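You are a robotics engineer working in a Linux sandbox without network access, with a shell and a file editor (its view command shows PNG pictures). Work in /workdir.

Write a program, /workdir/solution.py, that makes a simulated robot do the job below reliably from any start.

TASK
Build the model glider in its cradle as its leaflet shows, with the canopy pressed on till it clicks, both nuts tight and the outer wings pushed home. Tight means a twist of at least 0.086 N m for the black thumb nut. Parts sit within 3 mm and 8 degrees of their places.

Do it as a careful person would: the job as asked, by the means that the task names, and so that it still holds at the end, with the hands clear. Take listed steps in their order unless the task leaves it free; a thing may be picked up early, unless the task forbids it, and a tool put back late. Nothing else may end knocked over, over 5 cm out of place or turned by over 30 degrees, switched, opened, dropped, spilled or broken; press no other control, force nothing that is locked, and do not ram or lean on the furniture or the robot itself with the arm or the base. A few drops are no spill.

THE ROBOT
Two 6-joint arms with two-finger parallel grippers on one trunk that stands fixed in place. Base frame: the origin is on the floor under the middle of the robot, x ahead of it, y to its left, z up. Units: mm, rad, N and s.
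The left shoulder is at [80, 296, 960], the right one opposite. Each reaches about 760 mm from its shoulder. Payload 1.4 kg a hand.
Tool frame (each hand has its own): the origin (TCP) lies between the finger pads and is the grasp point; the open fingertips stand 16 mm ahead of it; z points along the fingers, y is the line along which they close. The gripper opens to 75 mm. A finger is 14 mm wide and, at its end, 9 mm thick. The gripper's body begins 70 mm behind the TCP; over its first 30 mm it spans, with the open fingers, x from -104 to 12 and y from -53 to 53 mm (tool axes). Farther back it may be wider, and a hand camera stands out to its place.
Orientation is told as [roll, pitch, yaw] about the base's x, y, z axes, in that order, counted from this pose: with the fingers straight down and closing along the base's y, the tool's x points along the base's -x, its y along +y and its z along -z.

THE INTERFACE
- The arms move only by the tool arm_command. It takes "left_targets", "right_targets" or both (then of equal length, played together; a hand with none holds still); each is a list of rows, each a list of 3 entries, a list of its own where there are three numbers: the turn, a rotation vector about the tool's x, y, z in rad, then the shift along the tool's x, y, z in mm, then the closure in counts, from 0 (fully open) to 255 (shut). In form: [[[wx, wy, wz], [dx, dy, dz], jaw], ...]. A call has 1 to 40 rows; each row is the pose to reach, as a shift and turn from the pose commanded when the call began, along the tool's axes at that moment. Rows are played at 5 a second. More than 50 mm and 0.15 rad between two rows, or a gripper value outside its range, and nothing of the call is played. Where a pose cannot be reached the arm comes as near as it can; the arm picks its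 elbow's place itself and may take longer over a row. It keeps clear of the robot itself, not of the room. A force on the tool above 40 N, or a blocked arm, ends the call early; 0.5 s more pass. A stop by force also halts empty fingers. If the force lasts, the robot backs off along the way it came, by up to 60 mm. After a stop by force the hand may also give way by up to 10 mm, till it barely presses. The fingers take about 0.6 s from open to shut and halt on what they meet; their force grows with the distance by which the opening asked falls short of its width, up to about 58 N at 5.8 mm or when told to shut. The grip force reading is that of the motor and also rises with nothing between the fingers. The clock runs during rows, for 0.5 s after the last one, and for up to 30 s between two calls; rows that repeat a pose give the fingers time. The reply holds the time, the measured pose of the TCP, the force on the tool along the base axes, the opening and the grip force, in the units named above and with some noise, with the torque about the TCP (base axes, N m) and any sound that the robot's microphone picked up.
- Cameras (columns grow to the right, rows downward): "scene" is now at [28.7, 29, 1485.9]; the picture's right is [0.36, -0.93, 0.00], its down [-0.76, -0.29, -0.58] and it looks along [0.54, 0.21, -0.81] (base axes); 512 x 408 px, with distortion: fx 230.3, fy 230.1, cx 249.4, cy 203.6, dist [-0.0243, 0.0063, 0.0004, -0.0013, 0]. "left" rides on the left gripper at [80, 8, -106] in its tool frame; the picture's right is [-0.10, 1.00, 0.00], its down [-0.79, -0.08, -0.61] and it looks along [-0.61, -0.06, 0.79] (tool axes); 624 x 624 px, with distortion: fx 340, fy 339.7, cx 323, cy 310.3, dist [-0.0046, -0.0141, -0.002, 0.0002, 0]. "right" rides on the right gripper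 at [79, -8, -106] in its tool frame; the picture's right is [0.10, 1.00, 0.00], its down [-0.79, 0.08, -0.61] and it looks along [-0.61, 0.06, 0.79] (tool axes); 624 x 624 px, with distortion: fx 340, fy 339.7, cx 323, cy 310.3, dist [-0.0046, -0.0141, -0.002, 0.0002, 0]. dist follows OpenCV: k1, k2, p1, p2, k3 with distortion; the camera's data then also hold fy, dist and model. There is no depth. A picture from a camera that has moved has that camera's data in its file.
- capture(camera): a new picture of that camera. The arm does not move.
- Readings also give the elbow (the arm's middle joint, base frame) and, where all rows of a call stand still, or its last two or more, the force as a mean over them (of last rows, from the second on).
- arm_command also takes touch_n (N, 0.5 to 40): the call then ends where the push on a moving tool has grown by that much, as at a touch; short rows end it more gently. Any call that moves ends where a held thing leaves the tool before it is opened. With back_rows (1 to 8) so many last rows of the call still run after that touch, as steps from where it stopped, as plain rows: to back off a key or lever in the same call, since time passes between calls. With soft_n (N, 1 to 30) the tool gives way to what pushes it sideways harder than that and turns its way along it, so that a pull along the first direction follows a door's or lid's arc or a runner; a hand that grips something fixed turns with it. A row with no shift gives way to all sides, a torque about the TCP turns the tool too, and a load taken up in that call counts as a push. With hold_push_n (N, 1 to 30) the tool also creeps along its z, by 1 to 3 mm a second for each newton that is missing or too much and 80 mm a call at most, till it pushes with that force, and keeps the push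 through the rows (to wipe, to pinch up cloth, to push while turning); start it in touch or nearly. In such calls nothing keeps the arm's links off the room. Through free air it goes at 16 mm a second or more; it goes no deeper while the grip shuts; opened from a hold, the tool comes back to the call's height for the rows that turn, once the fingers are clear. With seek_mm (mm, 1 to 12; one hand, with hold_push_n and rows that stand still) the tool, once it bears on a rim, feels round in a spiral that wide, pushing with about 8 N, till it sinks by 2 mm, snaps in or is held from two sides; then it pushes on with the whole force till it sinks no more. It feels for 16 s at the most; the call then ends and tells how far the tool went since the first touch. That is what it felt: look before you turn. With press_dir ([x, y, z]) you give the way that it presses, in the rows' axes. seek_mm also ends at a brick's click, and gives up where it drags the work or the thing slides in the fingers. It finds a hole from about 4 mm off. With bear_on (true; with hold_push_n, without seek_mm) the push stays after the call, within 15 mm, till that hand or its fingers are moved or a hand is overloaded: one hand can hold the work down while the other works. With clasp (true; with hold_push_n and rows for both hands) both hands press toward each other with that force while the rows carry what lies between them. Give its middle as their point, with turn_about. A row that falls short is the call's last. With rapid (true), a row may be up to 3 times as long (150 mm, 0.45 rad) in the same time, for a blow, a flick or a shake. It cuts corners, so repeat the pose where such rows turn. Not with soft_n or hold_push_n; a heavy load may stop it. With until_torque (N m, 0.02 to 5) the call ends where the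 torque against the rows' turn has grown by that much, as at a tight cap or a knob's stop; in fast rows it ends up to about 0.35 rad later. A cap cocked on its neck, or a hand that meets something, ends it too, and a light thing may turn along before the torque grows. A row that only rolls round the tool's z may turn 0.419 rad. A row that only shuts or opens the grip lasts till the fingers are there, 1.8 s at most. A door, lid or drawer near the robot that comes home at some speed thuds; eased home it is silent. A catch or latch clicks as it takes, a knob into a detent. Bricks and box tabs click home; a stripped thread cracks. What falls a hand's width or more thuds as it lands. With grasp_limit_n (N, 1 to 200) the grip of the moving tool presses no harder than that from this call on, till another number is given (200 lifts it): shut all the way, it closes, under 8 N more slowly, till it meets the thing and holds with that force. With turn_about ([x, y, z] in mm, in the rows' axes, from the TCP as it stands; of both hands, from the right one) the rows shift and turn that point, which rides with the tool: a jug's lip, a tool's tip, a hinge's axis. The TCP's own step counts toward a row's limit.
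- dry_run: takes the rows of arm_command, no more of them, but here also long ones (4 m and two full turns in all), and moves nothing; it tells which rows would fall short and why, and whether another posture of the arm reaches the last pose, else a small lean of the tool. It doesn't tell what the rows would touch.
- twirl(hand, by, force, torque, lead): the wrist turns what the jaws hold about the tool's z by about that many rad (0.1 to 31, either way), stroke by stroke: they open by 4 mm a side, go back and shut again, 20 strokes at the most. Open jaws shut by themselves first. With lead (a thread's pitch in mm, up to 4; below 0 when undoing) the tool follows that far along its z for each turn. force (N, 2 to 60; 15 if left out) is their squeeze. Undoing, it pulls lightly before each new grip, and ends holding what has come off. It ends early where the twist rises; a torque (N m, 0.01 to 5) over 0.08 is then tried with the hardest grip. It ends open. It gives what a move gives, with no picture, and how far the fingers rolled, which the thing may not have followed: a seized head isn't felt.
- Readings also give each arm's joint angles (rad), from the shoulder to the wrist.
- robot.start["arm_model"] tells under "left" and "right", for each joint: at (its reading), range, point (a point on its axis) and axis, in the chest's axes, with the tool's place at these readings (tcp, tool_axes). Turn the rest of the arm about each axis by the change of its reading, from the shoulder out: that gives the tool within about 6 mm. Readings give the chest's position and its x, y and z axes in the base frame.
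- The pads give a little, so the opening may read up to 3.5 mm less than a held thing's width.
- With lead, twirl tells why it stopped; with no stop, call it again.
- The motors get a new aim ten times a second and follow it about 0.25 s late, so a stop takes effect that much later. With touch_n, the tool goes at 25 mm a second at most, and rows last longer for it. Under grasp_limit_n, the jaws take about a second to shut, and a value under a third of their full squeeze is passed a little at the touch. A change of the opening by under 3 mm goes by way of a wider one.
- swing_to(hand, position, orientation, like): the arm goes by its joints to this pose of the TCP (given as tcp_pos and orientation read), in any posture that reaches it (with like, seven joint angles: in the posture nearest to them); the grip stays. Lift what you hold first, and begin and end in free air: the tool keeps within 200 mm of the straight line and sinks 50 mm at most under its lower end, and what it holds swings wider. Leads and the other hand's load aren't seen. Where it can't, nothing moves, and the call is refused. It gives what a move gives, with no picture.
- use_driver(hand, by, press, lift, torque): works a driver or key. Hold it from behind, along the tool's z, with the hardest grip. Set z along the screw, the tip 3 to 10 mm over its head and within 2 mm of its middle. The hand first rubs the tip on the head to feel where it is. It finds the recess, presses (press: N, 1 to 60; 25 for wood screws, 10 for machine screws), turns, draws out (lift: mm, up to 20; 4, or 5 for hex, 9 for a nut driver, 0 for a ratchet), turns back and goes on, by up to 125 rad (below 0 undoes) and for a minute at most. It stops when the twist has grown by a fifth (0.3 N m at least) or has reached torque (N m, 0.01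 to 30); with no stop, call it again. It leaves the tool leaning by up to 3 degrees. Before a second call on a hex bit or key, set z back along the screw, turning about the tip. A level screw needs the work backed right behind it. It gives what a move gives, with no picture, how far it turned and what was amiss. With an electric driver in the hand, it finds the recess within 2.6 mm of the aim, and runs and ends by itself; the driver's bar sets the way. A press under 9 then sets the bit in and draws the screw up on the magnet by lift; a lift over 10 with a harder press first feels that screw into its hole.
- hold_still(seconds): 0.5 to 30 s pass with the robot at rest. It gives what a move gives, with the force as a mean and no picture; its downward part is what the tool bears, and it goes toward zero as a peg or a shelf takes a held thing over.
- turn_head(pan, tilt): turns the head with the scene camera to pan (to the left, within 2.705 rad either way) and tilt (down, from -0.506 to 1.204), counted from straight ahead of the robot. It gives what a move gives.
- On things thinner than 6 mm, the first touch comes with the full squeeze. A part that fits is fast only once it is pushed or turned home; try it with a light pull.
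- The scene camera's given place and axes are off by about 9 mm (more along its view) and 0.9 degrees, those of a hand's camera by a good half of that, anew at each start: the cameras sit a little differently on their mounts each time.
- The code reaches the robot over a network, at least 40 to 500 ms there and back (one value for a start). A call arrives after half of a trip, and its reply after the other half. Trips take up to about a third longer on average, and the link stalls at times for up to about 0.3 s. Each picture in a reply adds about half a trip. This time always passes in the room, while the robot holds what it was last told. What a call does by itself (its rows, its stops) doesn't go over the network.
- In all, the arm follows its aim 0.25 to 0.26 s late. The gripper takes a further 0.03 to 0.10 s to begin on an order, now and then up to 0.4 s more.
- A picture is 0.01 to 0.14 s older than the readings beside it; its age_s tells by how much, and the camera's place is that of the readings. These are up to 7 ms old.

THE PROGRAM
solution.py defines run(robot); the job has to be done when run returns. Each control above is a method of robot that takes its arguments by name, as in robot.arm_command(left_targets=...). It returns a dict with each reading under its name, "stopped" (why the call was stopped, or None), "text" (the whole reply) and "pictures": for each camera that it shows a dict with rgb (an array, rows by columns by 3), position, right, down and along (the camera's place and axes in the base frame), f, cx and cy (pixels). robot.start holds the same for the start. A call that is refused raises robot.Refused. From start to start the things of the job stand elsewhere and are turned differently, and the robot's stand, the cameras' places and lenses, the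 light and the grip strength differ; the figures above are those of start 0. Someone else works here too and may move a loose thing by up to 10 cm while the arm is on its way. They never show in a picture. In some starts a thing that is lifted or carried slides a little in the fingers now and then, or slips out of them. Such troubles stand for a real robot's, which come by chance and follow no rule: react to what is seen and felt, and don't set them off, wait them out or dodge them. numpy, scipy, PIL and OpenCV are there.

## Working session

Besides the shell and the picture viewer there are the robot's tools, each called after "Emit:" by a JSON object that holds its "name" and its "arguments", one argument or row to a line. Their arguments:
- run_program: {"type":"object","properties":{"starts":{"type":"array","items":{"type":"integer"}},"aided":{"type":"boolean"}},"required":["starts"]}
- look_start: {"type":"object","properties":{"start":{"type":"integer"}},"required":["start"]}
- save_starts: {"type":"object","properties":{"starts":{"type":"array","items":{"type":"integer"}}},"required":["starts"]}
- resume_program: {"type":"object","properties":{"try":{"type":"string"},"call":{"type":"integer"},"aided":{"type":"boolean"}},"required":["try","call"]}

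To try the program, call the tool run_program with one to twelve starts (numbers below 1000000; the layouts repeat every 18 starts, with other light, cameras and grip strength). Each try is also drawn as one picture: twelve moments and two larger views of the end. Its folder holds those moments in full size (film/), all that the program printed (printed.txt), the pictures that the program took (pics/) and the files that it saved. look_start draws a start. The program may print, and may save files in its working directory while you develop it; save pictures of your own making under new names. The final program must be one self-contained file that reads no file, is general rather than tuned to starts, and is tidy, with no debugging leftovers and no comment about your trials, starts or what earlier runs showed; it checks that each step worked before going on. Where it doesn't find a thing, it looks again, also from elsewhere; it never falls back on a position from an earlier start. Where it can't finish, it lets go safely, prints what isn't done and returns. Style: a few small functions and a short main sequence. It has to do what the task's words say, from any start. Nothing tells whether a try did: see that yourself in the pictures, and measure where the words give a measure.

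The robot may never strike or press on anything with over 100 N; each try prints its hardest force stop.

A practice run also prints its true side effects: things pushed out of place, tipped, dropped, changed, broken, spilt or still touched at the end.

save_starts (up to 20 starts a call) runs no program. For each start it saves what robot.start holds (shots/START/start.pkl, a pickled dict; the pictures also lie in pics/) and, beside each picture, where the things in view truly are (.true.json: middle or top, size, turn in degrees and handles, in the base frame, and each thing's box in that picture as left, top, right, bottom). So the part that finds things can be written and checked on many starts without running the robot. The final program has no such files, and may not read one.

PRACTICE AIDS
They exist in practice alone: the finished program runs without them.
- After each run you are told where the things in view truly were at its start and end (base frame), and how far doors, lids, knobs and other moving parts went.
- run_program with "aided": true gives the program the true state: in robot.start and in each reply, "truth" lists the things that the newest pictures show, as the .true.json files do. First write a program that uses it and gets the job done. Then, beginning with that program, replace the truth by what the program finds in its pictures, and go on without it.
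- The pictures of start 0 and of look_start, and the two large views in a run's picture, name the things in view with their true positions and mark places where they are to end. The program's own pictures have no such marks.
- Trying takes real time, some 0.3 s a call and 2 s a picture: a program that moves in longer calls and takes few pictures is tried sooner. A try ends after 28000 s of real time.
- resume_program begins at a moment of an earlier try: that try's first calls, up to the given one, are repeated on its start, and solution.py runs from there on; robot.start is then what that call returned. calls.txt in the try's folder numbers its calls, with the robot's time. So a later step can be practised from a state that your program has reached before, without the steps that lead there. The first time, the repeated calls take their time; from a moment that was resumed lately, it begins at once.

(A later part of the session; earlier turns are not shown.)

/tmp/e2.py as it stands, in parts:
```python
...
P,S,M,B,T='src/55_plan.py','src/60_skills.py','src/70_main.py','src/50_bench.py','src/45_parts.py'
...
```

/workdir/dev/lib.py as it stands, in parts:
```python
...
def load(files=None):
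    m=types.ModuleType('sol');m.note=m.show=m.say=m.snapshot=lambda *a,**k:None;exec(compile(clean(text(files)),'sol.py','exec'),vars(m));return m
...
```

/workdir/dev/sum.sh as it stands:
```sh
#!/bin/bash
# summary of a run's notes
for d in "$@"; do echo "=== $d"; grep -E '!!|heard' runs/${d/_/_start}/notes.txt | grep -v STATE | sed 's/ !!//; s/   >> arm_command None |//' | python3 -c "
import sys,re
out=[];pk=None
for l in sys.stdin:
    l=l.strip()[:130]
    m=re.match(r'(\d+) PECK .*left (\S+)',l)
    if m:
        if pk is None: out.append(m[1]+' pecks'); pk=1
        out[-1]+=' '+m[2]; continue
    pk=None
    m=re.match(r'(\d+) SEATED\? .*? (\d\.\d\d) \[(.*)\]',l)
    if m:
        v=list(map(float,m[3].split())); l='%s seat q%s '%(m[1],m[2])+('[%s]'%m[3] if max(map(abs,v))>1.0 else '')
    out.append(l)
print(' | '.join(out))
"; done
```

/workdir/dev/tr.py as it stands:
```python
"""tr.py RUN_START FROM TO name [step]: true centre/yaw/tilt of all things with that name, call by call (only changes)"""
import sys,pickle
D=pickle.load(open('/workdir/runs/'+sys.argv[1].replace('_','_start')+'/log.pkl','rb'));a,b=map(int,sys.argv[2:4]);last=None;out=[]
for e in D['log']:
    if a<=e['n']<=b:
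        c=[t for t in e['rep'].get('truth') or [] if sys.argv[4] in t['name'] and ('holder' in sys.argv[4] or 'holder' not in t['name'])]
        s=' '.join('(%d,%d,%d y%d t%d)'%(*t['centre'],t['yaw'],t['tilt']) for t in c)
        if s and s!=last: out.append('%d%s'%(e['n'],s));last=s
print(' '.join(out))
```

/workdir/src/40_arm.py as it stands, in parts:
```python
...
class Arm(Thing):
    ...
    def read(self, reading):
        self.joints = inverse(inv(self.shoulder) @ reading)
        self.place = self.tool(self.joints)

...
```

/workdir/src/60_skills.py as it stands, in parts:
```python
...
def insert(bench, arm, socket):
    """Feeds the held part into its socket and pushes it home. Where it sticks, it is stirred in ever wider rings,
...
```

```bash
cd /workdir && python3 dev/pk.py 028_110 835 930 fin 'PECK|PLAN|shut|FIT f|outlook|TROUBLE' | cut -c1-175 | head -70
```

```text
ref [570.0, 41.0, 819.0] -85.0 4
836 FIT fin q0.76 at [599.7 94.1 791.6] [-0.0 1.3 2.9] moved [-1.2 0.2 0.6] [0.1 1.1 0.7] T(+34 +35 -10 y-2 t0)
836 outlook (-70, -35, 25) -0.65 T(+34 +35 -10 y-2 t0)
838 FIT fin q0.73 at [608.6 -84.4 851.7] [0.0 -0.8 0.4] moved [-1.2 0.2 0.1] [0.1 0.9 0.8] T(+43 -143 +53 y-5 t2)
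838 FIT fuselage q0.78 at [459.0 -52.1 770.4] [-0.1 0.0 -0.1] moved [-0.2 0.1 0.1] [0.0 -0.0 -0.0] T(+43 -143 +53 y-5 t2)
842 FIT fin q0.76 at [677.2 -52.9 820.3] [-0.3 -0.1 0.0] moved [-1.2 0.2 0.3] [0.0 1.0 0.8] T(+112 -113 +21 y-5 t1)
842 PECK fin [0.6 -1.3 0.0] st 0 left 17.6  !! T(+112 -113 +21 y-5 t1)
844 FIT fin q0.75 at [677.7 -51.8 816.6] [-0.3 -0.3 0.0] moved [-1.2 0.2 0.1] [0.0 1.0 0.8] T(+112 -111 +18 y-5 t1)
844 PECK fin [1.1 -0.1 0.0] st 0 left 14.1  !! T(+112 -111 +18 y-5 t1)
846 FIT fin q0.76 at [679.3 -50.9 815.9] [-0.1 -0.5 0.0] moved [-1.3 0.2 0.5] [0.0 1.1 0.9] T(+113 -110 +17 y-5 t2)
846 PECK fin [2.6 1.0 -0.0] st 1 left 13.8  !! T(+113 -110 +17 y-5 t2)
848 FIT fin q0.77 at [680.4 -51.0 813.7] [0.0 -1.2 -0.0] moved [-1.2 0.2 0.2] [0.0 0.9 0.8] T(+115 -111 +14 y-5 t2)
848 PECK fin [4.0 0.7 0.0] st 0 left 11.1  !! T(+115 -111 +14 y-5 t2)
850 FIT fin q0.77 at [677.3 -51.3 816.1] [-0.1 -0.6 -0.1] moved [-1.2 0.2 0.7] [0.0 1.2 0.8] T(+112 -112 +17 y-5 t2)
850 PECK fin [1.3 -0.1 0.0] st 1 left 14.3  !! T(+112 -112 +17 y-5 t2)
852 FIT fin q0.79 at [676.8 -50.9 817.1] [-0.3 -0.9 -0.0] moved [-1.1 0.2 0.9] [-0.0 1.2 0.9] T(+111 -111 +17 y-5 t2)
852 PECK fin [0.5 1.4 -0.0] st 2 left 14.8  !! T(+111 -111 +17 y-5 t2)
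854 FIT fin q0.76 at [676.8 -51.1 817.3] [0.2 -1.2 0.1] moved [-1.2 0.2 0.4] [0.0 1.1 0.8] T(+111 -111 +18 y-5 t2)
854 PECK fin [0.4 1.5 -0.0] st 3 left 15.1  !! T(+111 -111 +18 y-5 t2)
856 FIT fin q0.76 at [677.0 -51.4 817.4] [0.1 -1.1 -0.1] moved [-1.2 0.2 0.5] [0.0 1.0 0.8] T(+111 -111 +18 y-5 t2)
856 PECK fin [0.5 1.3 -0.0] st 4 left 14.9  !! T(+111 -111 +18 y-5 t2)
858 FIT fin q0.78 at [676.3 -51.5 816.4] [-0.1 -1.0 -0.2] moved [-1.4 0.2 -0.1] [0.0 1.0 0.9] T(+111 -112 +17 y-6 t2)
858 PECK fin [0.3 -0.1 0.0] st 5 left 13.8  !! T(+111 -112 +17 y-6 t2)
860 FIT fin q0.77 at [676.6 -51.1 817.0] [-0.1 -0.8 -0.2] moved [-1.2 0.2 0.5] [0.0 1.0 0.8] T(+111 -112 +18 y-6 t2)
860 PECK fin [0.5 0.9 -0.0] st 6 left 14.7  !! T(+111 -112 +18 y-6 t2)
862 FIT fin q0.77 at [676.7 -51.1 816.5] [0.0 -0.7 -0.1] moved [-1.2 0.2 0.7] [0.1 1.1 0.9] T(+111 -112 +17 y-5 t2)
862 PECK fin [0.6 0.7 -0.0] st 7 left 14.3  !! T(+111 -112 +17 y-5 t2)
864 FIT fin q0.76 at [679.3 -50.5 815.7] [0.3 -1.8 -0.2] moved [-1.2 0.2 0.3] [0.0 0.9 0.8] T(+114 -111 +17 y-5 t3)
864 PECK fin [3.4 1.8 -0.0] st 8 left 13.9  !! T(+114 -111 +17 y-5 t3)
867 outlook (-70, -35, 25) -0.65 T(+113 -111 +44 y-5 t3)
869 FIT fin q0.76 at [607.8 -85.9 851.5] [-0.2 -0.3 0.1] moved [-1.2 0.2 0.1] [0.0 0.9 0.9] T(+42 -143 +53 y-5 t1)
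869 FIT fuselage q0.76 at [458.7 -55.0 771.3] [0.1 0.2 -0.0] moved [0.0 0.1 -0.0] [-0.0 -0.0 -0.0] T(+42 -143 +53 y-5 t1)
873 FIT fin q0.78 at [678.1 -54.2 822.9] [0.0 -0.1 -0.0] moved [-1.4 0.2 0.0] [-0.0 1.1 0.8] T(+113 -114 +24 y-5 t1)
873 PECK fin [1.2 -1.1 -0.0] st 0 left 20.6  !! T(+113 -114 +24 y-5 t1)
875 FIT fin q0.77 at [678.1 -55.4 817.3] [-0.0 -0.2 -0.1] moved [-1.3 0.2 0.3] [-0.0 1.0 0.8] T(+112 -114 +17 y-5 t1)
875 PECK fin [0.6 -1.2 -0.0] st 0 left 14.4  !! T(+112 -114 +17 y-5 t1)
877 FIT fin q0.77 at [680.6 -53.0 814.7] [0.3 -0.8 0.1] moved [-1.2 0.2 0.6] [0.0 1.1 0.8] T(+115 -112 +15 y-5 t2)
877 PECK fin [3.8 0.5 -0.0] st 0 left 12.4  !! T(+115 -112 +15 y-5 t2)
879 FIT fin q0.79 at [679.4 -51.8 812.4] [0.7 -1.7 0.1] moved [-1.5 0.2 -0.8] [0.0 0.7 0.8] T(+114 -112 +15 y-5 t3)
879 PECK fin [3.5 0.5 -0.0] st 0 left 8.4  !! T(+114 -112 +15 y-5 t3)
881 FIT fin q0.82 at [680.3 -52.5 813.2] [0.7 -1.0 -0.1] moved [-1.1 0.2 1.1] [0.0 1.2 0.9] T(+114 -112 +13 y-5 t3)
881 PECK fin [3.7 0.5 -0.0] st 1 left 8.7  !! T(+114 -112 +13 y-5 t3)
883 FIT fin q0.79 at [679.3 -51.2 812.8] [1.0 -2.3 -0.2] moved [-1.3 0.2 -0.0] [-0.0 0.9 0.9] T(+114 -112 +14 y-5 t4)
883 PECK fin [3.5 4.0 -0.0] st 2 left 10.7  !! T(+114 -112 +14 y-5 t4)
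885 FIT fin q0.77 at [679.3 -53.1 816.1] [1.6 -2.1 -0.0] moved [-1.2 0.2 0.2] [0.0 0.9 0.8] T(+113 -113 +17 y-5 t4)
885 PECK fin [3.5 2.1 -0.0] st 3 left 14.0  !! T(+113 -113 +17 y-5 t4)
887 FIT fin q0.81 at [678.8 -53.8 818.5] [1.2 -1.7 -0.1] moved [-1.1 0.2 1.5] [0.0 1.2 0.8] T(+113 -114 +18 y-5 t4)
887 PECK fin [3.1 1.4 -0.0] st 4 left 16.4  !! T(+113 -114 +18 y-5 t4)
889 FIT fin q0.74 at [678.4 -54.3 819.3] [1.3 -2.2 -0.0] moved [-1.1 0.2 0.5] [-0.0 1.1 0.8] T(+113 -115 +20 y-5 t4)
889 PECK fin [2.7 0.9 -0.0] st 5 left 17.3  !! T(+113 -115 +20 y-5 t4)
891 FIT fin q0.74 at [678.1 -54.3 819.7] [1.3 -2.1 0.0] moved [-1.1 0.2 0.2] [-0.0 1.0 0.8] T(+112 -115 +21 y-5 t4)
891 PECK fin [2.4 0.9 -0.0] st 6 left 17.6  !! T(+112 -115 +21 y-5 t4)
893 FIT fin q0.80 at [678.0 -54.3 821.9] [1.2 -1.8 0.0] moved [-1.1 0.2 0.8] [0.0 1.2 0.8] T(+112 -115 +23 y-5 t4)
893 PECK fin [2.2 1.0 -0.0] st 7 left 19.9  !! T(+112 -115 +23 y-5 t4)
895 FIT fin q0.80 at [677.9 -54.0 820.9] [1.3 -2.1 -0.0] moved [-1.3 0.2 -0.2] [0.0 1.0 0.8] T(+112 -115 +22 y-5 t4)
895 PECK fin [2.2 1.3 -0.0] st 8 left 18.8  !! T(+112 -115 +22 y-5 t4)
898 outlook (-70, -35, 25) -0.65 T(+112 -114 +51 y-5 t4)
900 FIT fin q0.77 at [606.3 -88.5 851.2] [-0.0 -0.4 0.4] moved [-1.2 0.2 -0.1] [-0.0 0.9 0.9] T(+41 -147 +53 y-5 t2)
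900 FIT fuselage q0.76 at [458.2 -52.8 770.7] [0.0 0.1 -0.1] moved [-0.1 0.1 0.0] [-0.0 -0.0 -0.1] T(+41 -147 +53 y-5 t2)
904 FIT fin q0.75 at [676.9 -52.4 820.9] [-0.1 -0.1 0.0] moved [-1.2 0.2 0.3] [-0.0 1.0 0.9] T(+111 -113 +22 y-5 t1)
904 PECK fin [0.1 -0.8 0.0] st 0 left 18.5  !! T(+111 -113 +22 y-5 t1)
906 FIT fin q0.77 at [677.9 -51.9 816.2] [-0.2 -0.0 -0.0] moved [-1.2 0.2 0.1] [-0.0 0.9 0.8] T(+113 -112 +17 y-5 t1)
906 PECK fin [1.4 -0.1 -0.0] st 0 left 13.9  !! T(+113 -112 +17 y-5 t1)
908 FIT fin q0.78 at [680.6 -52.5 814.7] [0.1 -0.7 -0.1] moved [-1.0 0.2 0.9] [0.0 1.1 0.9] T(+115 -111 +15 y-5 t2)
908 PECK fin [3.8 0.6 -0.0] st 0 left 12.5  !! T(+115 -111 +15 y-5 t2)
910 FIT fin q0.80 at [679.7 -52.0 815.0] [0.3 -1.2 -0.1] moved [-1.1 0.2 1.2] [-0.0 1.2 0.9] T(+114 -112 +15 y-5 t3)
910 PECK fin [3.5 0.4 -0.0] st 1 left 13.1  !! T(+114 -112 +15 y-5 t3)
912 FIT fin q0.77 at [677.5 -52.5 816.4] [0.3 -1.1 -0.1] moved [-1.2 0.2 0.5] [0.0 1.1 0.9] T(+112 -112 +17 y-5 t3)
912 PECK fin [1.2 0.1 -0.0] st 2 left 14.4  !! T(+112 -112 +17 y-5 t3)
914 FIT fin q0.76 at [676.5 -52.5 816.2] [-0.0 -0.9 -0.0] moved [-1.2 0.2 0.4] [-0.0 1.0 0.9] T(+111 -112 +17 y-5 t2)
```

```bash
cd /workdir && python3 dev/tr.py 028_110 590 930 fuselage | cut -c1-900; echo; python3 dev/tr.py 028_110 590 930 tailplane | cut -c1-600;  echo; python3 dev/fits.py -500 028_110:848:fin 028_110:856:fin 028_110:893:fin
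```

```text
590(519,-70,797 y-90 t0) 650(518,-70,798 y-90 t0) 652(519,-70,798 y-90 t0) 657(519,-70,797 y-90 t0) 667(518,-70,798 y-90 t1) 668(518,-70,798 y-90 t0) 669(518,-70,797 y-90 t0) 671(518,-70,798 y-90 t0) 672(518,-70,798 y-90 t1) 673(518,-70,797 y-90 t0) 675(518,-70,798 y-90 t0) 677(518,-70,797 y-90 t0) 680(518,-70,798 y-90 t1) 681(518,-70,797 y-90 t0) 684(518,-70,798 y-90 t1) 685(518,-70,797 y-90 t0) 688(518,-70,798 y-90 t0) 689(518,-70,798 y-90 t1) 690(518,-70,797 y-90 t0) 694(518,-69,798 y-90 t1) 695(518,-70,798 y-90 t0) 696(518,-70,797 y-90 t0) 699(518,-70,798 y-90 t0) 701(518,-70,797 y-90 t0) 704(518,-70,798 y-90 t0) 706(518,-70,797 y-90 t0) 708(518,-70,798 y-90 t0) 709(518,-70,799 y-90 t1) 710(518,-70,797 y-90 t0) 714(518,-70,798 y-90 t0) 716(518,-70,797 y-90 t0) 720(518,-70,798 y-90 t0) 722(518,-70,797 y-90 t0) 724(518,-70,798 y-90 t0) 725(518,-70,799 y-90 t1) 726(518,-70,797 y-90 t0) 

590(644,-71,805 y-89 t0) 650(642,-70,806 y-89 t0) 652(644,-69,805 y-89 t0) 657(644,-70,805 y-89 t0) 667(643,-70,805 y-89 t1) 668(642,-70,805 y-89 t0) 672(642,-71,807 y-89 t1) 673(642,-70,805 y-89 t0) 676(642,-70,806 y-90 t0) 677(642,-70,805 y-90 t0) 680(642,-71,806 y-90 t1) 681(642,-71,805 y-90 t0) 683(642,-70,805 y-90 t0) 684(642,-70,806 y-90 t1) 685(642,-71,805 y-90 t0) 688(643,-71,805 y-90 t0) 689(643,-70,805 y-90 t1) 690(643,-70,805 y-90 t0) 694(642,-70,805 y-89 t1) 695(643,-71,805 y-90 t0) 699(642,-70,805 y-90 t0) 700(642,-71,805 y-90 t0) 701(642,-70,805 y-90 t0) 704(643,-70,806 y-89 t0) 
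```

View /tmp/m1.png

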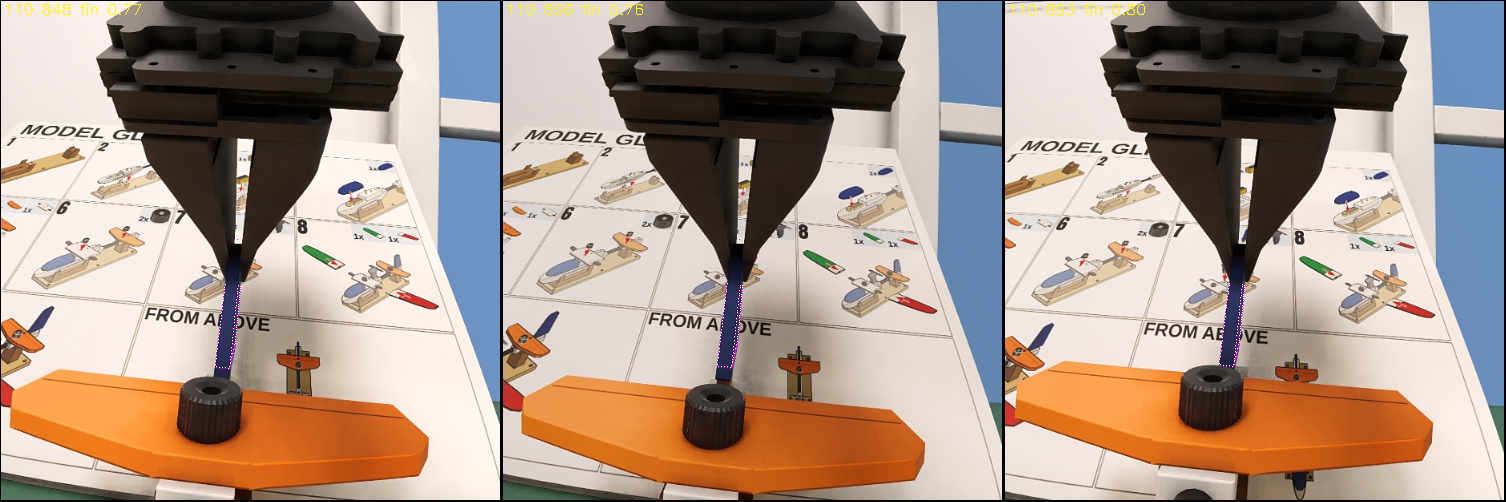

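```bash
cd /workdir && cat > dev/finerr.py <<'E'
"""finerr.py RUN name: error of the fitted part relative to the fitted fuselage, against truth, at the first peck on the glider"""
import sys,pickle,glob,re,numpy as np
sys.path.insert(0,'/workdir/dev')
name=sys.argv[2]
C={'fin':(10.1,0,22.4),'pod':(3.7,0,29)}[name]
for d in sorted(glob.glob('/workdir/runs/%s_start*'%sys.argv[1])):
    D=pickle.load(open(d+'/log.pkl','rb'));T={e['n']:e['rep'].get('truth') for e in D['log']}
    L=open(d+'/notes.txt').read().split('\n')
    pl=[int(l.split()[0]) for l in L if ' PLAN '+name in l]
    if not pl: continue
    pk=[int(l.split()[0]) for l in L if 'PECK '+name in l and int(l.split()[0])>pl[0]]
    fus=[t for n in range(pl[0]+30) for t in T.get(n) or [] if t['name'].endswith('fuselage')][-1]['centre']
    out=[]
    for f in D['fits']:
        if f['name']==name and pl[0]<f['at']<=(pk[0] if pk else 0) and f['q']>0.3:
            t=[t for t in T.get(f['at']) or [] if name in t['name'] and 'holder' not in t['name']]
            if t:
                F=f['scene']['fuselage'];e=(f['pose']@(*C,1))[:3]-(F@(59,0,27,1))[:3]-(np.array(t[0]['centre'])-fus)
                out.append('(%.1f %.1f %.1f)'%tuple(e))
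    plan=[l for l in L if ' PLAN '+name in l][0].split(name)[1][:-3]
    print(d.split('start')[1],plan,' '.join(out[:7]),'pecks',len(pk))
E
python3 dev/finerr.py 028 fin; python3 dev/finerr.py 027 fin
```

```text
110  right 2.2 [4 -0 49 0 -55 0]  (5.7 -2.0 0.6) (6.7 -1.2 2.7) (6.0 -0.8 3.3) (5.0 -1.9 0.7) (5.2 1.3 2.3) pecks 123
112  left 1.9 [5 -0 51 0 -45 0]  (-0.3 2.7 1.6) (0.3 2.6 3.7) (2.0 1.3 4.5) (3.3 0.1 5.0) (4.3 1.7 5.0) pecks 33
114  left 1.5 [1 -0 38 0 -40 0]  (-1.4 -0.8 -1.9) (-1.3 -0.9 -5.1) (-1.4 -1.7 -5.4) (0.5 -0.8 -8.1) (1.8 1.2 -7.6) pecks 8
116  left 4.4 [1 0 55 0 -60 0]  (-7.9 0.4 -0.1) (-6.1 -0.9 -2.0) (-5.3 1.2 -3.1) (-5.9 1.2 -2.4) (-5.2 1.2 -0.1) (-1.5 1.3 0.2) (0.4 1.2 0.2) pecks 44
119  left 4.0 [-1 0 51 0 -45 0]  (-0.4 2.4 1.9) (-0.1 2.3 3.9) (-0.2 1.7 4.0) (2.6 -1.0 3.1) (1.6 -1.0 2.6) (-2.0 2.8 4.0) (-1.3 3.0 7.1) pecks 38
121  left 1.8 [-0 -0 37 0 -50 0]  (-1.2 2.2 -1.3) (-3.0 2.0 -2.7) (-2.1 0.5 -3.4) (-0.2 2.1 -2.4) (-2.4 -0.4 -2.1) pecks 10
124  right 2.2 [1 0 52 0 -35 0]  (3.3 -0.6 -3.9) (2.3 -2.1 -4.8) (0.8 -2.6 -4.8) (0.7 -2.6 -4.8) (0.7 -3.6 -6.1) (-0.9 0.2 -3.8) (-0.5 0.3 -5.3) pecks 8
106  right 2.5 [1 0 52 0 -35 0]  (1.8 -5.0 -0.9) (2.2 -4.6 -1.3) (-0.0 -0.9 -1.3) (0.9 -0.3 -1.6) (3.1 -1.2 0.4) (3.0 -1.5 -0.9) (0.8 -0.3 -1.1) pecks 9
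91  left 3.2 [-1 0 50 0 -50 0]  (-0.7 -0.0 -0.9) (0.8 -0.2 -1.1) (2.0 0.1 -1.3) (2.0 0.1 -1.3) (1.2 -2.1 -1.3) (1.8 -2.2 -1.3) (3.1 -0.9 -1.3) pecks 7
92  right 2.2 [4 -0 49 0 -55 0]  (-2.1 0.3 2.0) (-2.4 0.1 2.3) (-2.1 1.9 3.6) (0.0 -1.3 -0.2) (-0.1 4.3 1.7) pecks 7
93  left 3.7 [1 0 55 0 -60 0]  (-1.7 0.3 -0.5) (-1.3 2.4 -0.3) (-0.7 1.6 -0.7) (1.5 -0.5 -0.0) (1.6 2.2 -1.4) pecks 8
95  left 1.5 [1 -0 38 0 -40 0]  (-2.8 2.1 1.0) (-1.5 1.3 0.6) (-2.1 1.2 0.5) (1.2 1.6 0.7) (1.6 1.4 0.9) pecks 11
96  left 1.5 [2 -0 39 0 -35 0]  (-3.2 0.0 0.7) (-3.3 -2.0 0.5) (-2.8 -1.8 0.3) (0.8 0.7 -1.0) (-0.4 3.8 1.1) pecks 11
```

```bash
cd /workdir && sed -n '/^\(84[0-9]\|87[0-9]\|88[0-9]\|89[0-5]\) \(stir\|trim\)/p' runs/028_start110/notes.txt | cut -c1-170; python3 - <<'E'
import pickle
D=pickle.load(open('/workdir/runs/028_start110/log.pkl','rb'))
for e in D['log']:
    if e['n'] in (843,847,880,886,890,894): print(e['n'],e['rep']['right_joint angles'],e['rep']['right_tcp_pos'],len(e['kw']['right_targets']))
E
```

```text
841 trim r z868.4 err [0.5 -0.0 0.5] rot [-0.1 -0.1 0.2] lag [-0.8 0.5 -3.5] F [-1 -1 0] T [-0.01 -0.03 -0.01] dj [1 7 -6 8 -2 -5] w4.8
843 stir r z864.6 err [-0.0 0.4 -0.0] rot [-0.2 -0.2 0.2] lag [-0.8 0.1 -3.7] F [-4 -1 0] T [0.01 -0.04 0.00] dj [0 7 -6 10 0 -6] w4.8
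845 stir r z863.7 err [1.2 0.9 2.6] rot [0.1 -0.5 0.0] lag [-2.0 -0.4 -6.4] F [-4 -3 0] T [0.03 -0.01 0.01] dj [1 8 -2 11 -1 -2] w4.8
847 stir r z861.7 err [2.0 0.6 1.9] rot [0.2 -0.9 0.1] lag [-2.9 0.1 -6.2] F [-3 -2 0] T [-0.02 -0.05 0.01] dj [2 9 -10 27 -2 -6] w4.8
849 stir r z863.5 err [2.3 1.2 5.4] rot [0.1 -0.8 0.0] lag [-3.1 -0.6 -9.2] F [-5 -2 1] T [-0.01 -0.01 -0.01] dj [1 8 6 7 2 -5] w4.8
872 trim r z871.6 err [1.4 1.2 3.5] rot [0.0 -0.4 0.1] lag [-1.6 -0.8 -6.5] F [-1 0 0] T [0.02 -0.02 0.01] dj [-0 7 3 4 -1 -4] w4.8
874 stir r z865.4 err [0.1 -2.7 -2.1] rot [-0.1 -0.3 -0.0] lag [-1.9 2.0 -4.6] F [3 1 0] T [-0.02 0.04 -0.02] dj [4 8 -5 10 -1 -5] w4.8
876 stir r z862.3 err [1.5 1.0 0.6] rot [0.2 -1.0 0.1] lag [-3.2 -1.7 -7.5] F [-1 0 1] T [0.04 -0.08 0.02] dj [-1 6 1 19 1 -4] w4.8
878 stir r z861.8 err [3.4 1.4 3.1] rot [0.6 -1.4 0.1] lag [-5.0 -2.1 -10.0] F [-1 -1 -0] T [0.04 -0.11 0.04] dj [1 6 5 24 -1 -1] w4.8
880 stir r z860.1 err [4.2 0.0 2.2] rot [0.7 -1.6 -0.1] lag [-5.7 -0.6 -9.2] F [-0 0 -1] T [0.03 -0.14 -0.05] dj [3 6 -0 32 0 -1] w4.8
882 stir r z860.7 err [5.0 1.8 4.2] rot [1.0 -2.2 -0.1] lag [-6.5 -2.2 -11.6] F [-2 -3 0] T [0.01 -0.18 0.02] dj [1 9 -4 45 0 -1] w4.8
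884 stir r z864.3 err [5.7 4.5 7.3] rot [1.5 -2.3 0.0] lag [-7.3 -4.8 -14.8] F [-0 0 0] T [0.04 -0.13 0.02] dj [-1 8 8 36 -4 6] w4.8
886 stir r z865.4 err [5.5 4.4 5.4] rot [1.2 -2.1 -0.0] lag [-7.2 -4.6 -12.9] F [3 1 -0] T [0.03 -0.09 0.01] dj [-1 4 11 34 -1 3] w4.8
888 stir r z867.1 err [4.9 3.6 6.3] rot [1.2 -2.1 0.1] lag [-6.7 -3.6 -13.8] F [-0 -1 -1] T [0.04 -0.07 0.01] dj [1 10 3 37 -6 1] w4.8
890 stir r z867.6 err [4.8 3.7 5.2] rot [1.2 -2.2 0.1] lag [-6.5 -3.7 -12.7] F [-3 -2 0] T [0.03 -0.09 -0.03] dj [0 10 -2 44 -4 1] w4.8
892 stir r z869.3 err [4.4 4.0 6.3] rot [1.1 -2.2 0.1] lag [-6.2 -3.9 -13.8] F [0 -1 1] T [-0.01 -0.09 0.00] dj [-1 11 -0 39 -3 1] w4.8
894 stir r z869.7 err [5.0 3.8 5.4] rot [1.2 -2.1 0.1] lag [-6.7 -3.7 -12.9] F [2 1 -0] T [0.00 -0.02 0.03] dj [1 8 3 39 -5 1] w4.8
843 [0.443, 1.011, 0.0, 1.038, 0.091, 1.953, 0.246] [680.1, -63.7, 879.9] 21
847 [0.442, 1.014, 0.0, 1.054, 0.058, 1.953, 0.246] [682.1, -63.8, 877.2] 21
880 [0.438, 1.007, 0.0, 1.077, 0.035, 1.946, 0.253] [681.5, -65.4, 875.6] 21
886 [0.435, 0.977, 0.0, 1.121, 0.005, 1.939, 0.253] [679.6, -67.2, 881.0] 21
890 [0.433, 0.967, 0.0, 1.134, 0.0, 1.936, 0.251] [678.7, -68.0, 883.3] 21
894 [0.435, 0.965, 0.0, 1.127, 0.005, 1.939, 0.251] [678.8, -67.9, 885.4] 21
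```

```bash
cd /workdir && python3 dev/pk.py 028_119 640 785 fin 'PECK|PLAN|shut|outlook|TROUBLE|trim' | cut -c1-150 | head -48; python3 dev/tr.py 028_119 600 700 fuselage | cut -c1-200
```

```text
ref [592.0, 129.0, 782.0] -82.0 0
644 shut l z827.8 err [0.8 -0.9 0.3] rot [-0.4 0.0 0.3] lag [-1.3 1.6 -3.3] F [-1 2 -0] w16.5 T(-22 +11 +0 y+3 t0)
650 shut l z828.8 err [1.1 -1.1 1.3] rot [-0.2 -0.2 -0.2] lag [-1.5 -0.3 -0.4] F [-2 1 0] w16.2 T(-22 +11 +0 y+3 t0)
659 PLAN fin left 4.0 [-1 0 51 0 -45 0]  !! T(-22 +11 +0 y+3 t0)
668 shut 6.0 l z813.7 err [-0.3 -0.5 -0.7] rot [-0.2 0.1 0.2] lag [-1.3 2.3 -4.6] F [-1 -0 1] w4.8 T(-22 +11 +1 y+3 t0)
671 outlook (-35, 0, 25) -0.76 T(-22 +11 +30 y+3 t0)
673 TROUBLE fin the left arm cannot reach that far !! T(+8 -149 +86 y-8 t0)
675 outlook (0, 0, 25) -0.91 T(+8 -149 +116 y-8 t0)
680 trim l z826.3 err [1.5 -0.4 1.1] rot [-0.1 0.1 0.2] lag [-0.8 1.0 -1.3] F [-1 0 0] w4.8 T(-22 +10 +13 y+2 t1)
681 PECK fin [1.6 -0.9 0.0] st 0 left 19.4  !! T(-22 +10 +13 y+2 t1)
683 PECK fin [-1.5 -0.0 -0.0] st 0 left 14.5  !! T(-25 +11 +8 y+2 t1)
685 PECK fin [-0.5 -0.1 -0.0] st 0 left 10.2  !! T(-25 +12 +4 y+2 t1)
687 PECK fin [0.3 0.3 0.0] st 0 left 7.3  !! T(-23 +12 +1 y+2 t1)
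689 PECK fin [0.4 -0.3 0.0] st 1 left 7.0  !! T(-23 +11 +1 y+2 t1)
691 PECK fin [-0.0 0.1 -0.0] st 2 left 6.4  !! T(-22 +11 +1 y+2 t1)
693 PECK fin [4.4 0.0 0.0] st 3 left 7.0  !! T(-19 +11 +1 y+2 t1)
695 PECK fin [0.2 -0.3 0.0] st 4 left 6.7  !! T(-23 +11 +1 y+3 t1)
697 PECK fin [1.6 0.0 0.0] st 0 left 5.9  !! T(-19 +9 +1 y+2 t2)
699 PECK fin [6.2 -0.9 0.0] st 1 left 6.7  !! T(-18 +9 +1 y+2 t1)
701 PECK fin [9.4 -1.6 0.0] st 2 left 7.0 ASTRAY !! T(-15 +9 +1 y+2 t1)
703 outlook (0, 0, 25) -0.91 T(-15 +9 +29 y+2 t1)
708 trim l z826.3 err [-0.2 0.3 -0.6] rot [0.1 0.2 0.3] lag [0.9 0.2 0.5] F [-1 0 0] w4.8 T(-19 +7 +13 y+1 t0)
709 PECK fin [-0.6 -1.3 -0.0] st 0 left 17.9  !! T(-19 +7 +13 y+1 t0)
711 PECK fin [1.0 -1.3 -0.0] st 0 left 15.3  !! T(-17 +8 +11 y+1 t0)
713 PECK fin [1.5 -0.4 0.0] st 0 left 12.7  !! T(-17 +10 +8 y+3 t0)
715 PECK fin [0.8 -0.1 0.0] st 0 left 11.4  !! T(-17 +9 +6 y+3 t0)
717 PECK fin [-0.4 0.3 -0.0] st 0 left 7.8  !! T(-18 +9 +3 y+1 t0)
719 PECK fin [1.3 -0.2 0.0] st 0 left 6.1  !! T(-16 +9 +1 y+2 t0)
721 PECK fin [2.5 -0.1 0.0] st 1 left 5.6  !! T(-14 +8 +2 y+2 t0)
723 PECK fin [4.5 0.1 0.0] st 2 left 6.0  !! T(-11 +7 +1 y+2 t1)
725 PECK fin [10.2 -0.6 0.1] st 3 left 5.1 ASTRAY !! T(-9 +6 +1 y+1 t0)
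727 outlook (0, 0, 25) -0.91 T(-9 +6 +30 y+1 t0)
732 trim l z826.7 err [0.9 0.5 0.1] rot [-0.0 -0.0 0.1] lag [-0.2 0.0 -0.3] F [-3 1 1] w4.8 T(-11 +5 +14 y+0 t1)
733 PECK fin [0.3 -1.2 -0.0] st 0 left 18.9  !! T(-11 +5 +14 y+0 t1)
735 PECK fin [1.5 -0.6 -0.0] st 1 left 18.3  !! T(-10 +6 +12 y+0 t1)
737 PECK fin [0.0 -0.0 -0.0] st 0 left 14.5  !! T(-12 +6 +8 y+0 t1)
739 PECK fin [-0.4 0.2 0.0] st 0 left 11.5  !! T(-12 +6 +6 y+0 t1)
741 PECK fin [0.9 -0.1 -0.0] st 0 left 8.7  !! T(-11 +5 +3 y+0 t1)
743 PECK fin [0.1 0.2 0.0] st 0 left 6.7  !! T(-12 +6 +1 y+0 t1)
745 PECK fin [0.7 -0.0 0.0] st 1 left 6.0  !! T(-11 +5 +1 y+0 t0)
747 PECK fin [1.6 -0.3 -0.0] st 2 left 5.5  !! T(-8 +4 +1 y+0 t1)
749 PECK fin [6.6 -1.5 -0.0] st 0 left 5.3  !! T(-5 +3 +1 y+0 t1)
751 PECK fin [8.2 -2.6 -0.0] st 1 left 5.0 ASTRAY !! T(-3 +2 +1 y+0 t0)
753 TROUBLE fin the fin does not go in !! T(-3 +2 +29 y+0 t0)
755 outlook (0, 0, 25) -0.91 T(-3 +2 +59 y+0 t0)
760 trim l z829.8 err [1.8 0.2 2.1] rot [-0.1 -0.3 0.4] lag [-1.0 0.3 -2.4] F [-2 -0 0] w4.8 T(-6 +0 +17 y+0 t0)
761 PECK fin [0.9 -1.5 -0.0] st 0 left 20.9  !! T(-6 +0 +17 y+0 t0)
763 PECK fin [-0.6 -0.2 -0.0] st 0 left 17.0  !! T(-7 +2 +13 y-1 t0)
600(469,-19,798 y-90 t2) 601(469,-19,798 y-90 t3) 602(469,-20,797 y-90 t0) 604(469,-19,798 y-90 t1) 605(469,-19,800 y-90 t2) 606(469,-20,797 y-90 t0) 609(469,-19,798 y-90 t3) 611(469,-20,797 y-90 t0) 
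```

```bash
cd /workdir && python3 dev/tr.py 028_112 380 1080 fuselage | tr ' ' '\n' | paste -sd' ' | sed 's/) /)\n/g' | awk -F'[(,]' '{z=$4+0; if (z>=800) print}' | head -12 | tr '\n' ' '; echo; python3 dev/tr.py 028_116 600 1100 fuselage | sed 's/) /)\n/g' | awk -F'[(,]' '{z=$4+0; if (z>=800) print}' | head -12 | tr '\n' ' '; echo; dev/sum.sh 028_112 028_116 | sed 's/PLAN /\n/g' | cut -c1-700 | grep -A1 "^tail nut\|^fin"
```

```text
886(467,30,802 y-90 t2) 887(465,30,808 y-90 t5) 888(469,30,810 y-90 t6) 

tail nut left 2.2 [-3 -5 18 16 -27 58] | 679 pecks 10.0 7.8 3.6 -0.9 -1.2 -1.2 | 699 stroke left 19 [-6.5 -2.8 20.4 -0.5 2.4 0.2] slack 5.0 | 825 turned 6.01 | 832 HEADING tailplane -0.6 | 833 seat q0.61  | 833 
fin left 1.9 [5 -0 51 0 -45 0] | 854 pecks 19.5 16.9 15.0 13.1 10.2 9.7 9.1 8.8 10.0 10.0 10.5 10.8 11.0 15.7 15.7 11.1 | 889 TROUBLE fin the fuselage does not show in its place | 897 pecks 18.4 15.9 12.6 9.5 8.3 7.3 6.6 5.7 6.8 19.1 16.5 11.8 7.9 5.0 5.7 5.1 3.8 | 941 
fin left 2.0 [1 -0 38 0 -40 0] | 946 TROUBLE fin the fin lies elsewhere | 950 STOPOVER pod left 1.2 [423.1 188.1 740.0 0.0 0.0 0.0] | 979 TROUBLE fin neither arm can bring the fin to its seat | 979 STOPOVER pod left 1.4 [423.1 188.1 740.0 0.0 0.0 0.0] | 1003 TROUBLE fin neither arm can bring the fin to its seat | 1003 STOPOVER pod left 1.4 [423.1 188.1 740.0 0.0 0.0 0.0] | 1030 TROUBLE fin neither arm can bring the fin to its seat | 1030 STOPOVER pod left 1.9 [423.1 188.1 740.0 0.0 0.0 0.0] | 1052 TROUBLE fin neither arm can bring the fin to its seat | 1052 STOPOVER pod left 2.0 [423.1 188.1 740.0 0.0 0.0 0.0] | 1078 TROUBLE fin the pod is not where it was | 1078 TROUBLE fin neither arm can 
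=== 028_116
--
tail nut left 2.5 [-5 6 17 -18 -42 -42] | 582 pecks 9.0 4.5 3.3 3.1 3.2 3.1 3.1 3.2 -0.2 -0.3 -0.6 | 612 stroke left 8 [-8.2 5.6 16.2 0.6 1.9 -0.4] slack 4.9 | 620 TROUBLE tail nut the left hand has caught on something | 629 stroke left 8 [-8.2 5.6 16.2 0.6 1.9 -0.4] slack 4.7 | 721 TROUBLE tail nut the left hand has caught on something | 730 stroke left 8 [-8.2 5.6 16.2 0.6 1.9 -0.4] slack 3.2 | 751 TROUBLE tail nut the left hand has caught on something | 760 stroke left 7 [-7.9 5.4 17.2 0.6 2.0 -0.4] slack 3.1 | 985 turned 3.84 | 992 HEADING tailplane 2.1 | 993 seat q0.64  | 993 
fin left 4.4 [1 0 55 0 -60 0] | 1011 pecks 12.7 13.0 11.9 11.7 12.3 13.4 15.2 16.8 14.2 | 1032 TROUBLE fin the fuselage does not show in its place | 1040 pecks 16.3 12.0 10.1 9.5 9.8 9.2 2.6 | 1058 
fin left 4.9 [1 0 55 0 -60 0] | 1077 pecks 13.2 14.2 13.0 13.9 12.9 14.0 13.5 12.0 14.0 12.1 9.2 14.2 | 1103 TROUBLE fin the fuselage does not show in its place | 1111 pecks 14.8 13.0 13.0 13.1 12.9 7.7 3.8 | 1129 
fin left 5.7 [1 0 55 0 -60 0] | 1150 pecks 14.2 12.9 13.3 9.1 7.6 5.4 3.9 2.9 3.4 | 1172 seat q0.92  | 1172 
pod left 2.1 [-7 0 59 0 -35 0] | 1193 pecks 17.2 12.6 8.6 4.1 -1.5 -1.9 -2.0 | 1211 seat q0.78 [-0.0 0.3 -1.3 0.5 0.3 0.2] | 1211 
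```

```bash
cd /workdir && python3 dev/pk.py 028_112 850 897 fin 'PECK|stir|lift|FIT fus' | cut -c1-150 | tail -28; python3 dev/tr.py 028_112 860 900 fuselage; python3 dev/pk.py 028_116 1011 1033 fin 'PECK|FIT (cra|fus)' | cut -c1-150 | tail -14;  python3 dev/fits.py -400 028_116:1032:  028_112:889:
```

```text
864 PECK fin [4.0 0.3 0.0] st 1 left 9.7  !! T(+68 -143 +36 y-6 t1)
865 stir l z861.3 err [6.3 0.8 3.7] rot [-0.6 -1.9 0.6] lag [-7.6 0.8 -8.0] F [-0 1 -1] w4.8 T(+68 -143 +36 y-6 t2)
866 PECK fin [3.8 0.3 0.0] st 2 left 9.1  !! T(+68 -143 +36 y-6 t2)
867 stir l z861.6 err [6.2 0.9 4.2] rot [-0.4 -1.8 0.6] lag [-7.6 0.9 -9.0] F [-2 2 -0] w4.8 T(+68 -143 +36 y-6 t2)
868 PECK fin [3.7 -0.1 0.0] st 0 left 8.8  !! T(+68 -143 +36 y-6 t2)
869 stir l z862.5 err [5.1 0.9 4.1] rot [-0.6 -1.5 0.4] lag [-6.4 0.5 -7.7] F [-0 -0 -0] w4.8 T(+68 -143 +37 y-6 t2)
870 PECK fin [3.6 -0.1 0.0] st 1 left 10.0  !! T(+68 -143 +37 y-6 t2)
871 stir l z863.4 err [6.2 1.1 4.4] rot [-0.6 -1.9 0.5] lag [-7.5 0.5 -8.8] F [-0 2 -1] w4.8 T(+68 -142 +38 y-6 t2)
872 PECK fin [3.6 -0.3 0.0] st 2 left 10.0  !! T(+68 -142 +38 y-6 t2)
873 stir l z864.5 err [6.6 0.0 4.7] rot [-0.5 -1.8 0.2] lag [-7.9 1.8 -9.6] F [-4 4 -0] w4.8 T(+68 -143 +39 y-4 t2)
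874 PECK fin [3.7 -0.5 0.0] st 3 left 10.5  !! T(+68 -143 +39 y-4 t2)
875 stir l z866.0 err [6.4 0.1 6.0] rot [-0.8 -2.1 0.2] lag [-7.8 1.9 -11.3] F [-0 1 -1] w4.8 T(+67 -143 +40 y-4 t2)
876 PECK fin [3.4 -0.5 0.0] st 4 left 10.8  !! T(+67 -143 +40 y-4 t2)
877 stir l z866.4 err [6.5 -0.5 4.6] rot [-0.8 -1.6 -0.0] lag [-8.0 2.6 -10.1] F [-0 0 -0] w4.8 T(+67 -143 +41 y-4 t2)
878 PECK fin [3.3 0.1 0.0] st 5 left 11.0  !! T(+67 -143 +41 y-4 t2)
879 stir l z867.3 err [4.2 0.4 5.1] rot [-0.6 -1.3 0.5] lag [-5.8 1.7 -10.5] F [-2 1 0] w4.8 T(+65 -142 +42 y-6 t2)
880 PECK fin [0.6 1.0 0.0] st 6 left 15.7  !! T(+65 -142 +42 y-6 t2)
881 stir l z867.2 err [3.5 0.9 4.3] rot [-0.4 -1.3 0.3] lag [-5.2 1.2 -9.8] F [-1 0 1] w4.8 T(+64 -143 +42 y-6 t2)
882 PECK fin [-0.8 -0.5 -0.0] st 7 left 15.7  !! T(+64 -143 +42 y-6 t2)
883 stir l z866.0 err [5.3 -0.6 3.6] rot [-0.8 -1.6 0.4] lag [-7.0 2.7 -9.2] F [-4 3 -0] w4.8 T(+67 -142 +41 y-6 t2)
884 PECK fin [3.5 -0.2 0.0] st 8 left 11.1  !! T(+67 -142 +41 y-6 t2)
885 stir l z865.7 err [6.6 -1.1 4.6] rot [-0.7 -1.7 0.2] lag [-8.2 3.3 -10.3] F [-1 0 -1] w4.8 T(+67 -143 +40 y-4 t2)
886 lift l z872.9 err [0.5 0.4 -0.8] rot [0.2 0.6 -0.3] lag [-2.1 -0.9 -0.3] F [-3 2 -1] w4.8 T(+67 -143 +47 y-4 t2)
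887 lift l z889.8 err [-0.9 -0.2 -5.8] rot [0.3 0.8 -0.3] lag [0.4 -1.4 11.5] F [0 -0 -1] w4.8 T(+65 -143 +63 y-4 t1)
889 FIT fuselage q0.07 at [412.0 48.0 769.8] [0.2 -0.0 0.3] moved [0.0 -0.1 0.0] [0.2 -0.0 0.0] T(-3 -109 +75 y-4 t1)
890 lift l z907.9 err [1.1 0.6 -1.0] rot [0.2 0.2 0.1] lag [-1.2 0.0 3.7] F [-3 2 -2] w4.8 T(-2 -109 +82 y-4 t1)
891 lift l z930.9 err [2.0 -1.0 0.0] rot [0.0 0.0 -0.1] lag [-2.1 0.2 5.8] F [-0 0 -0] w4.8 T(-1 -110 +104 y-4 t1)
897 PECK fin [2.2 -1.2 0.0] st 0 left 18.4  !! T(+0 +0 +0 y+0 t1)
860(468,30,798 y-90 t0) 873(468,30,799 y-90 t1) 874(468,30,798 y-90 t0) 875(467,30,799 y-90 t1) 879(468,30,797 y-90 t0) 883(467,30,799 y-90 t1) 886(467,30,802 y-90 t2) 887(465,30,808 y-90 t5) 888(469,30,810 y-90 t6)
1017 PECK fin [1.0 0.9 -0.0] st 3 left 11.7  !! T(+63 -36 -55 y-1 t1)
1019 FIT cradle q0.60 at [463.7 37.3 740.9] [0.1 0.2 0.2] moved [2.5 0.4 1.6] [-0.0 0.0 0.0] T(+63 -37 -52 y-1 t1)
1019 PECK fin [-1.3 -1.1 0.0] st 4 left 12.3  !! T(+63 -37 -52 y-1 t1)
1021 FIT cradle q0.39 at [460.6 36.9 737.2] [0.1 0.1 0.1] moved [-0.6 -0.0 -2.0] [-0.0 -0.0 0.0] T(+65 -35 -53 y-1 t1)
1021 PECK fin [4.2 1.3 -0.0] st 5 left 13.4  !! T(+65 -35 -53 y-1 t1)
1023 FIT cradle q0.64 at [463.4 37.4 741.0] [0.1 0.2 0.2] moved [2.2 0.5 1.8] [-0.0 0.0 0.0] T(+65 -36 -50 y-1 t0)
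1023 PECK fin [1.6 0.4 -0.0] st 6 left 15.2  !! T(+65 -36 -50 y-1 t0)
1025 FIT cradle q0.43 at [460.4 37.4 737.6] [0.1 0.2 0.1] moved [-0.7 0.4 -1.7] [-0.0 -0.0 0.0] T(+65 -35 -50 y-1 t0)
1025 PECK fin [4.1 1.1 -0.0] st 7 left 16.8  !! T(+65 -35 -50 y-1 t0)
1027 FIT cradle q0.64 at [463.4 37.1 741.0] [0.1 0.2 0.1] moved [2.2 0.1 1.8] [-0.0 0.0 0.0] T(+64 -35 -51 y-1 t0)
1027 PECK fin [-0.3 0.9 0.0] st 8 left 14.2  !! T(+64 -35 -51 y-1 t0)
1032 FIT cradle q0.04 at [460.5 35.2 739.9] [-0.0 -0.0 0.2] moved [0.0 0.5 -0.1] [-0.0 -0.0 -0.0] T(-36 +21 -54 y-1 t4)
1032 FIT cradle q0.05 at [460.7 32.3 741.1] [-0.0 0.0 0.2] moved [0.2 -2.5 1.1] [-0.0 0.0 -0.0] T(-36 +21 -54 y-1 t4)
1032 FIT fuselage q0.04 at [465.1 34.9 769.8] [-0.1 0.0 0.3] moved [-0.0 0.2 -0.0] [-0.1 0.0 0.1] T(-36 +21 -54 y-1 t4)
```

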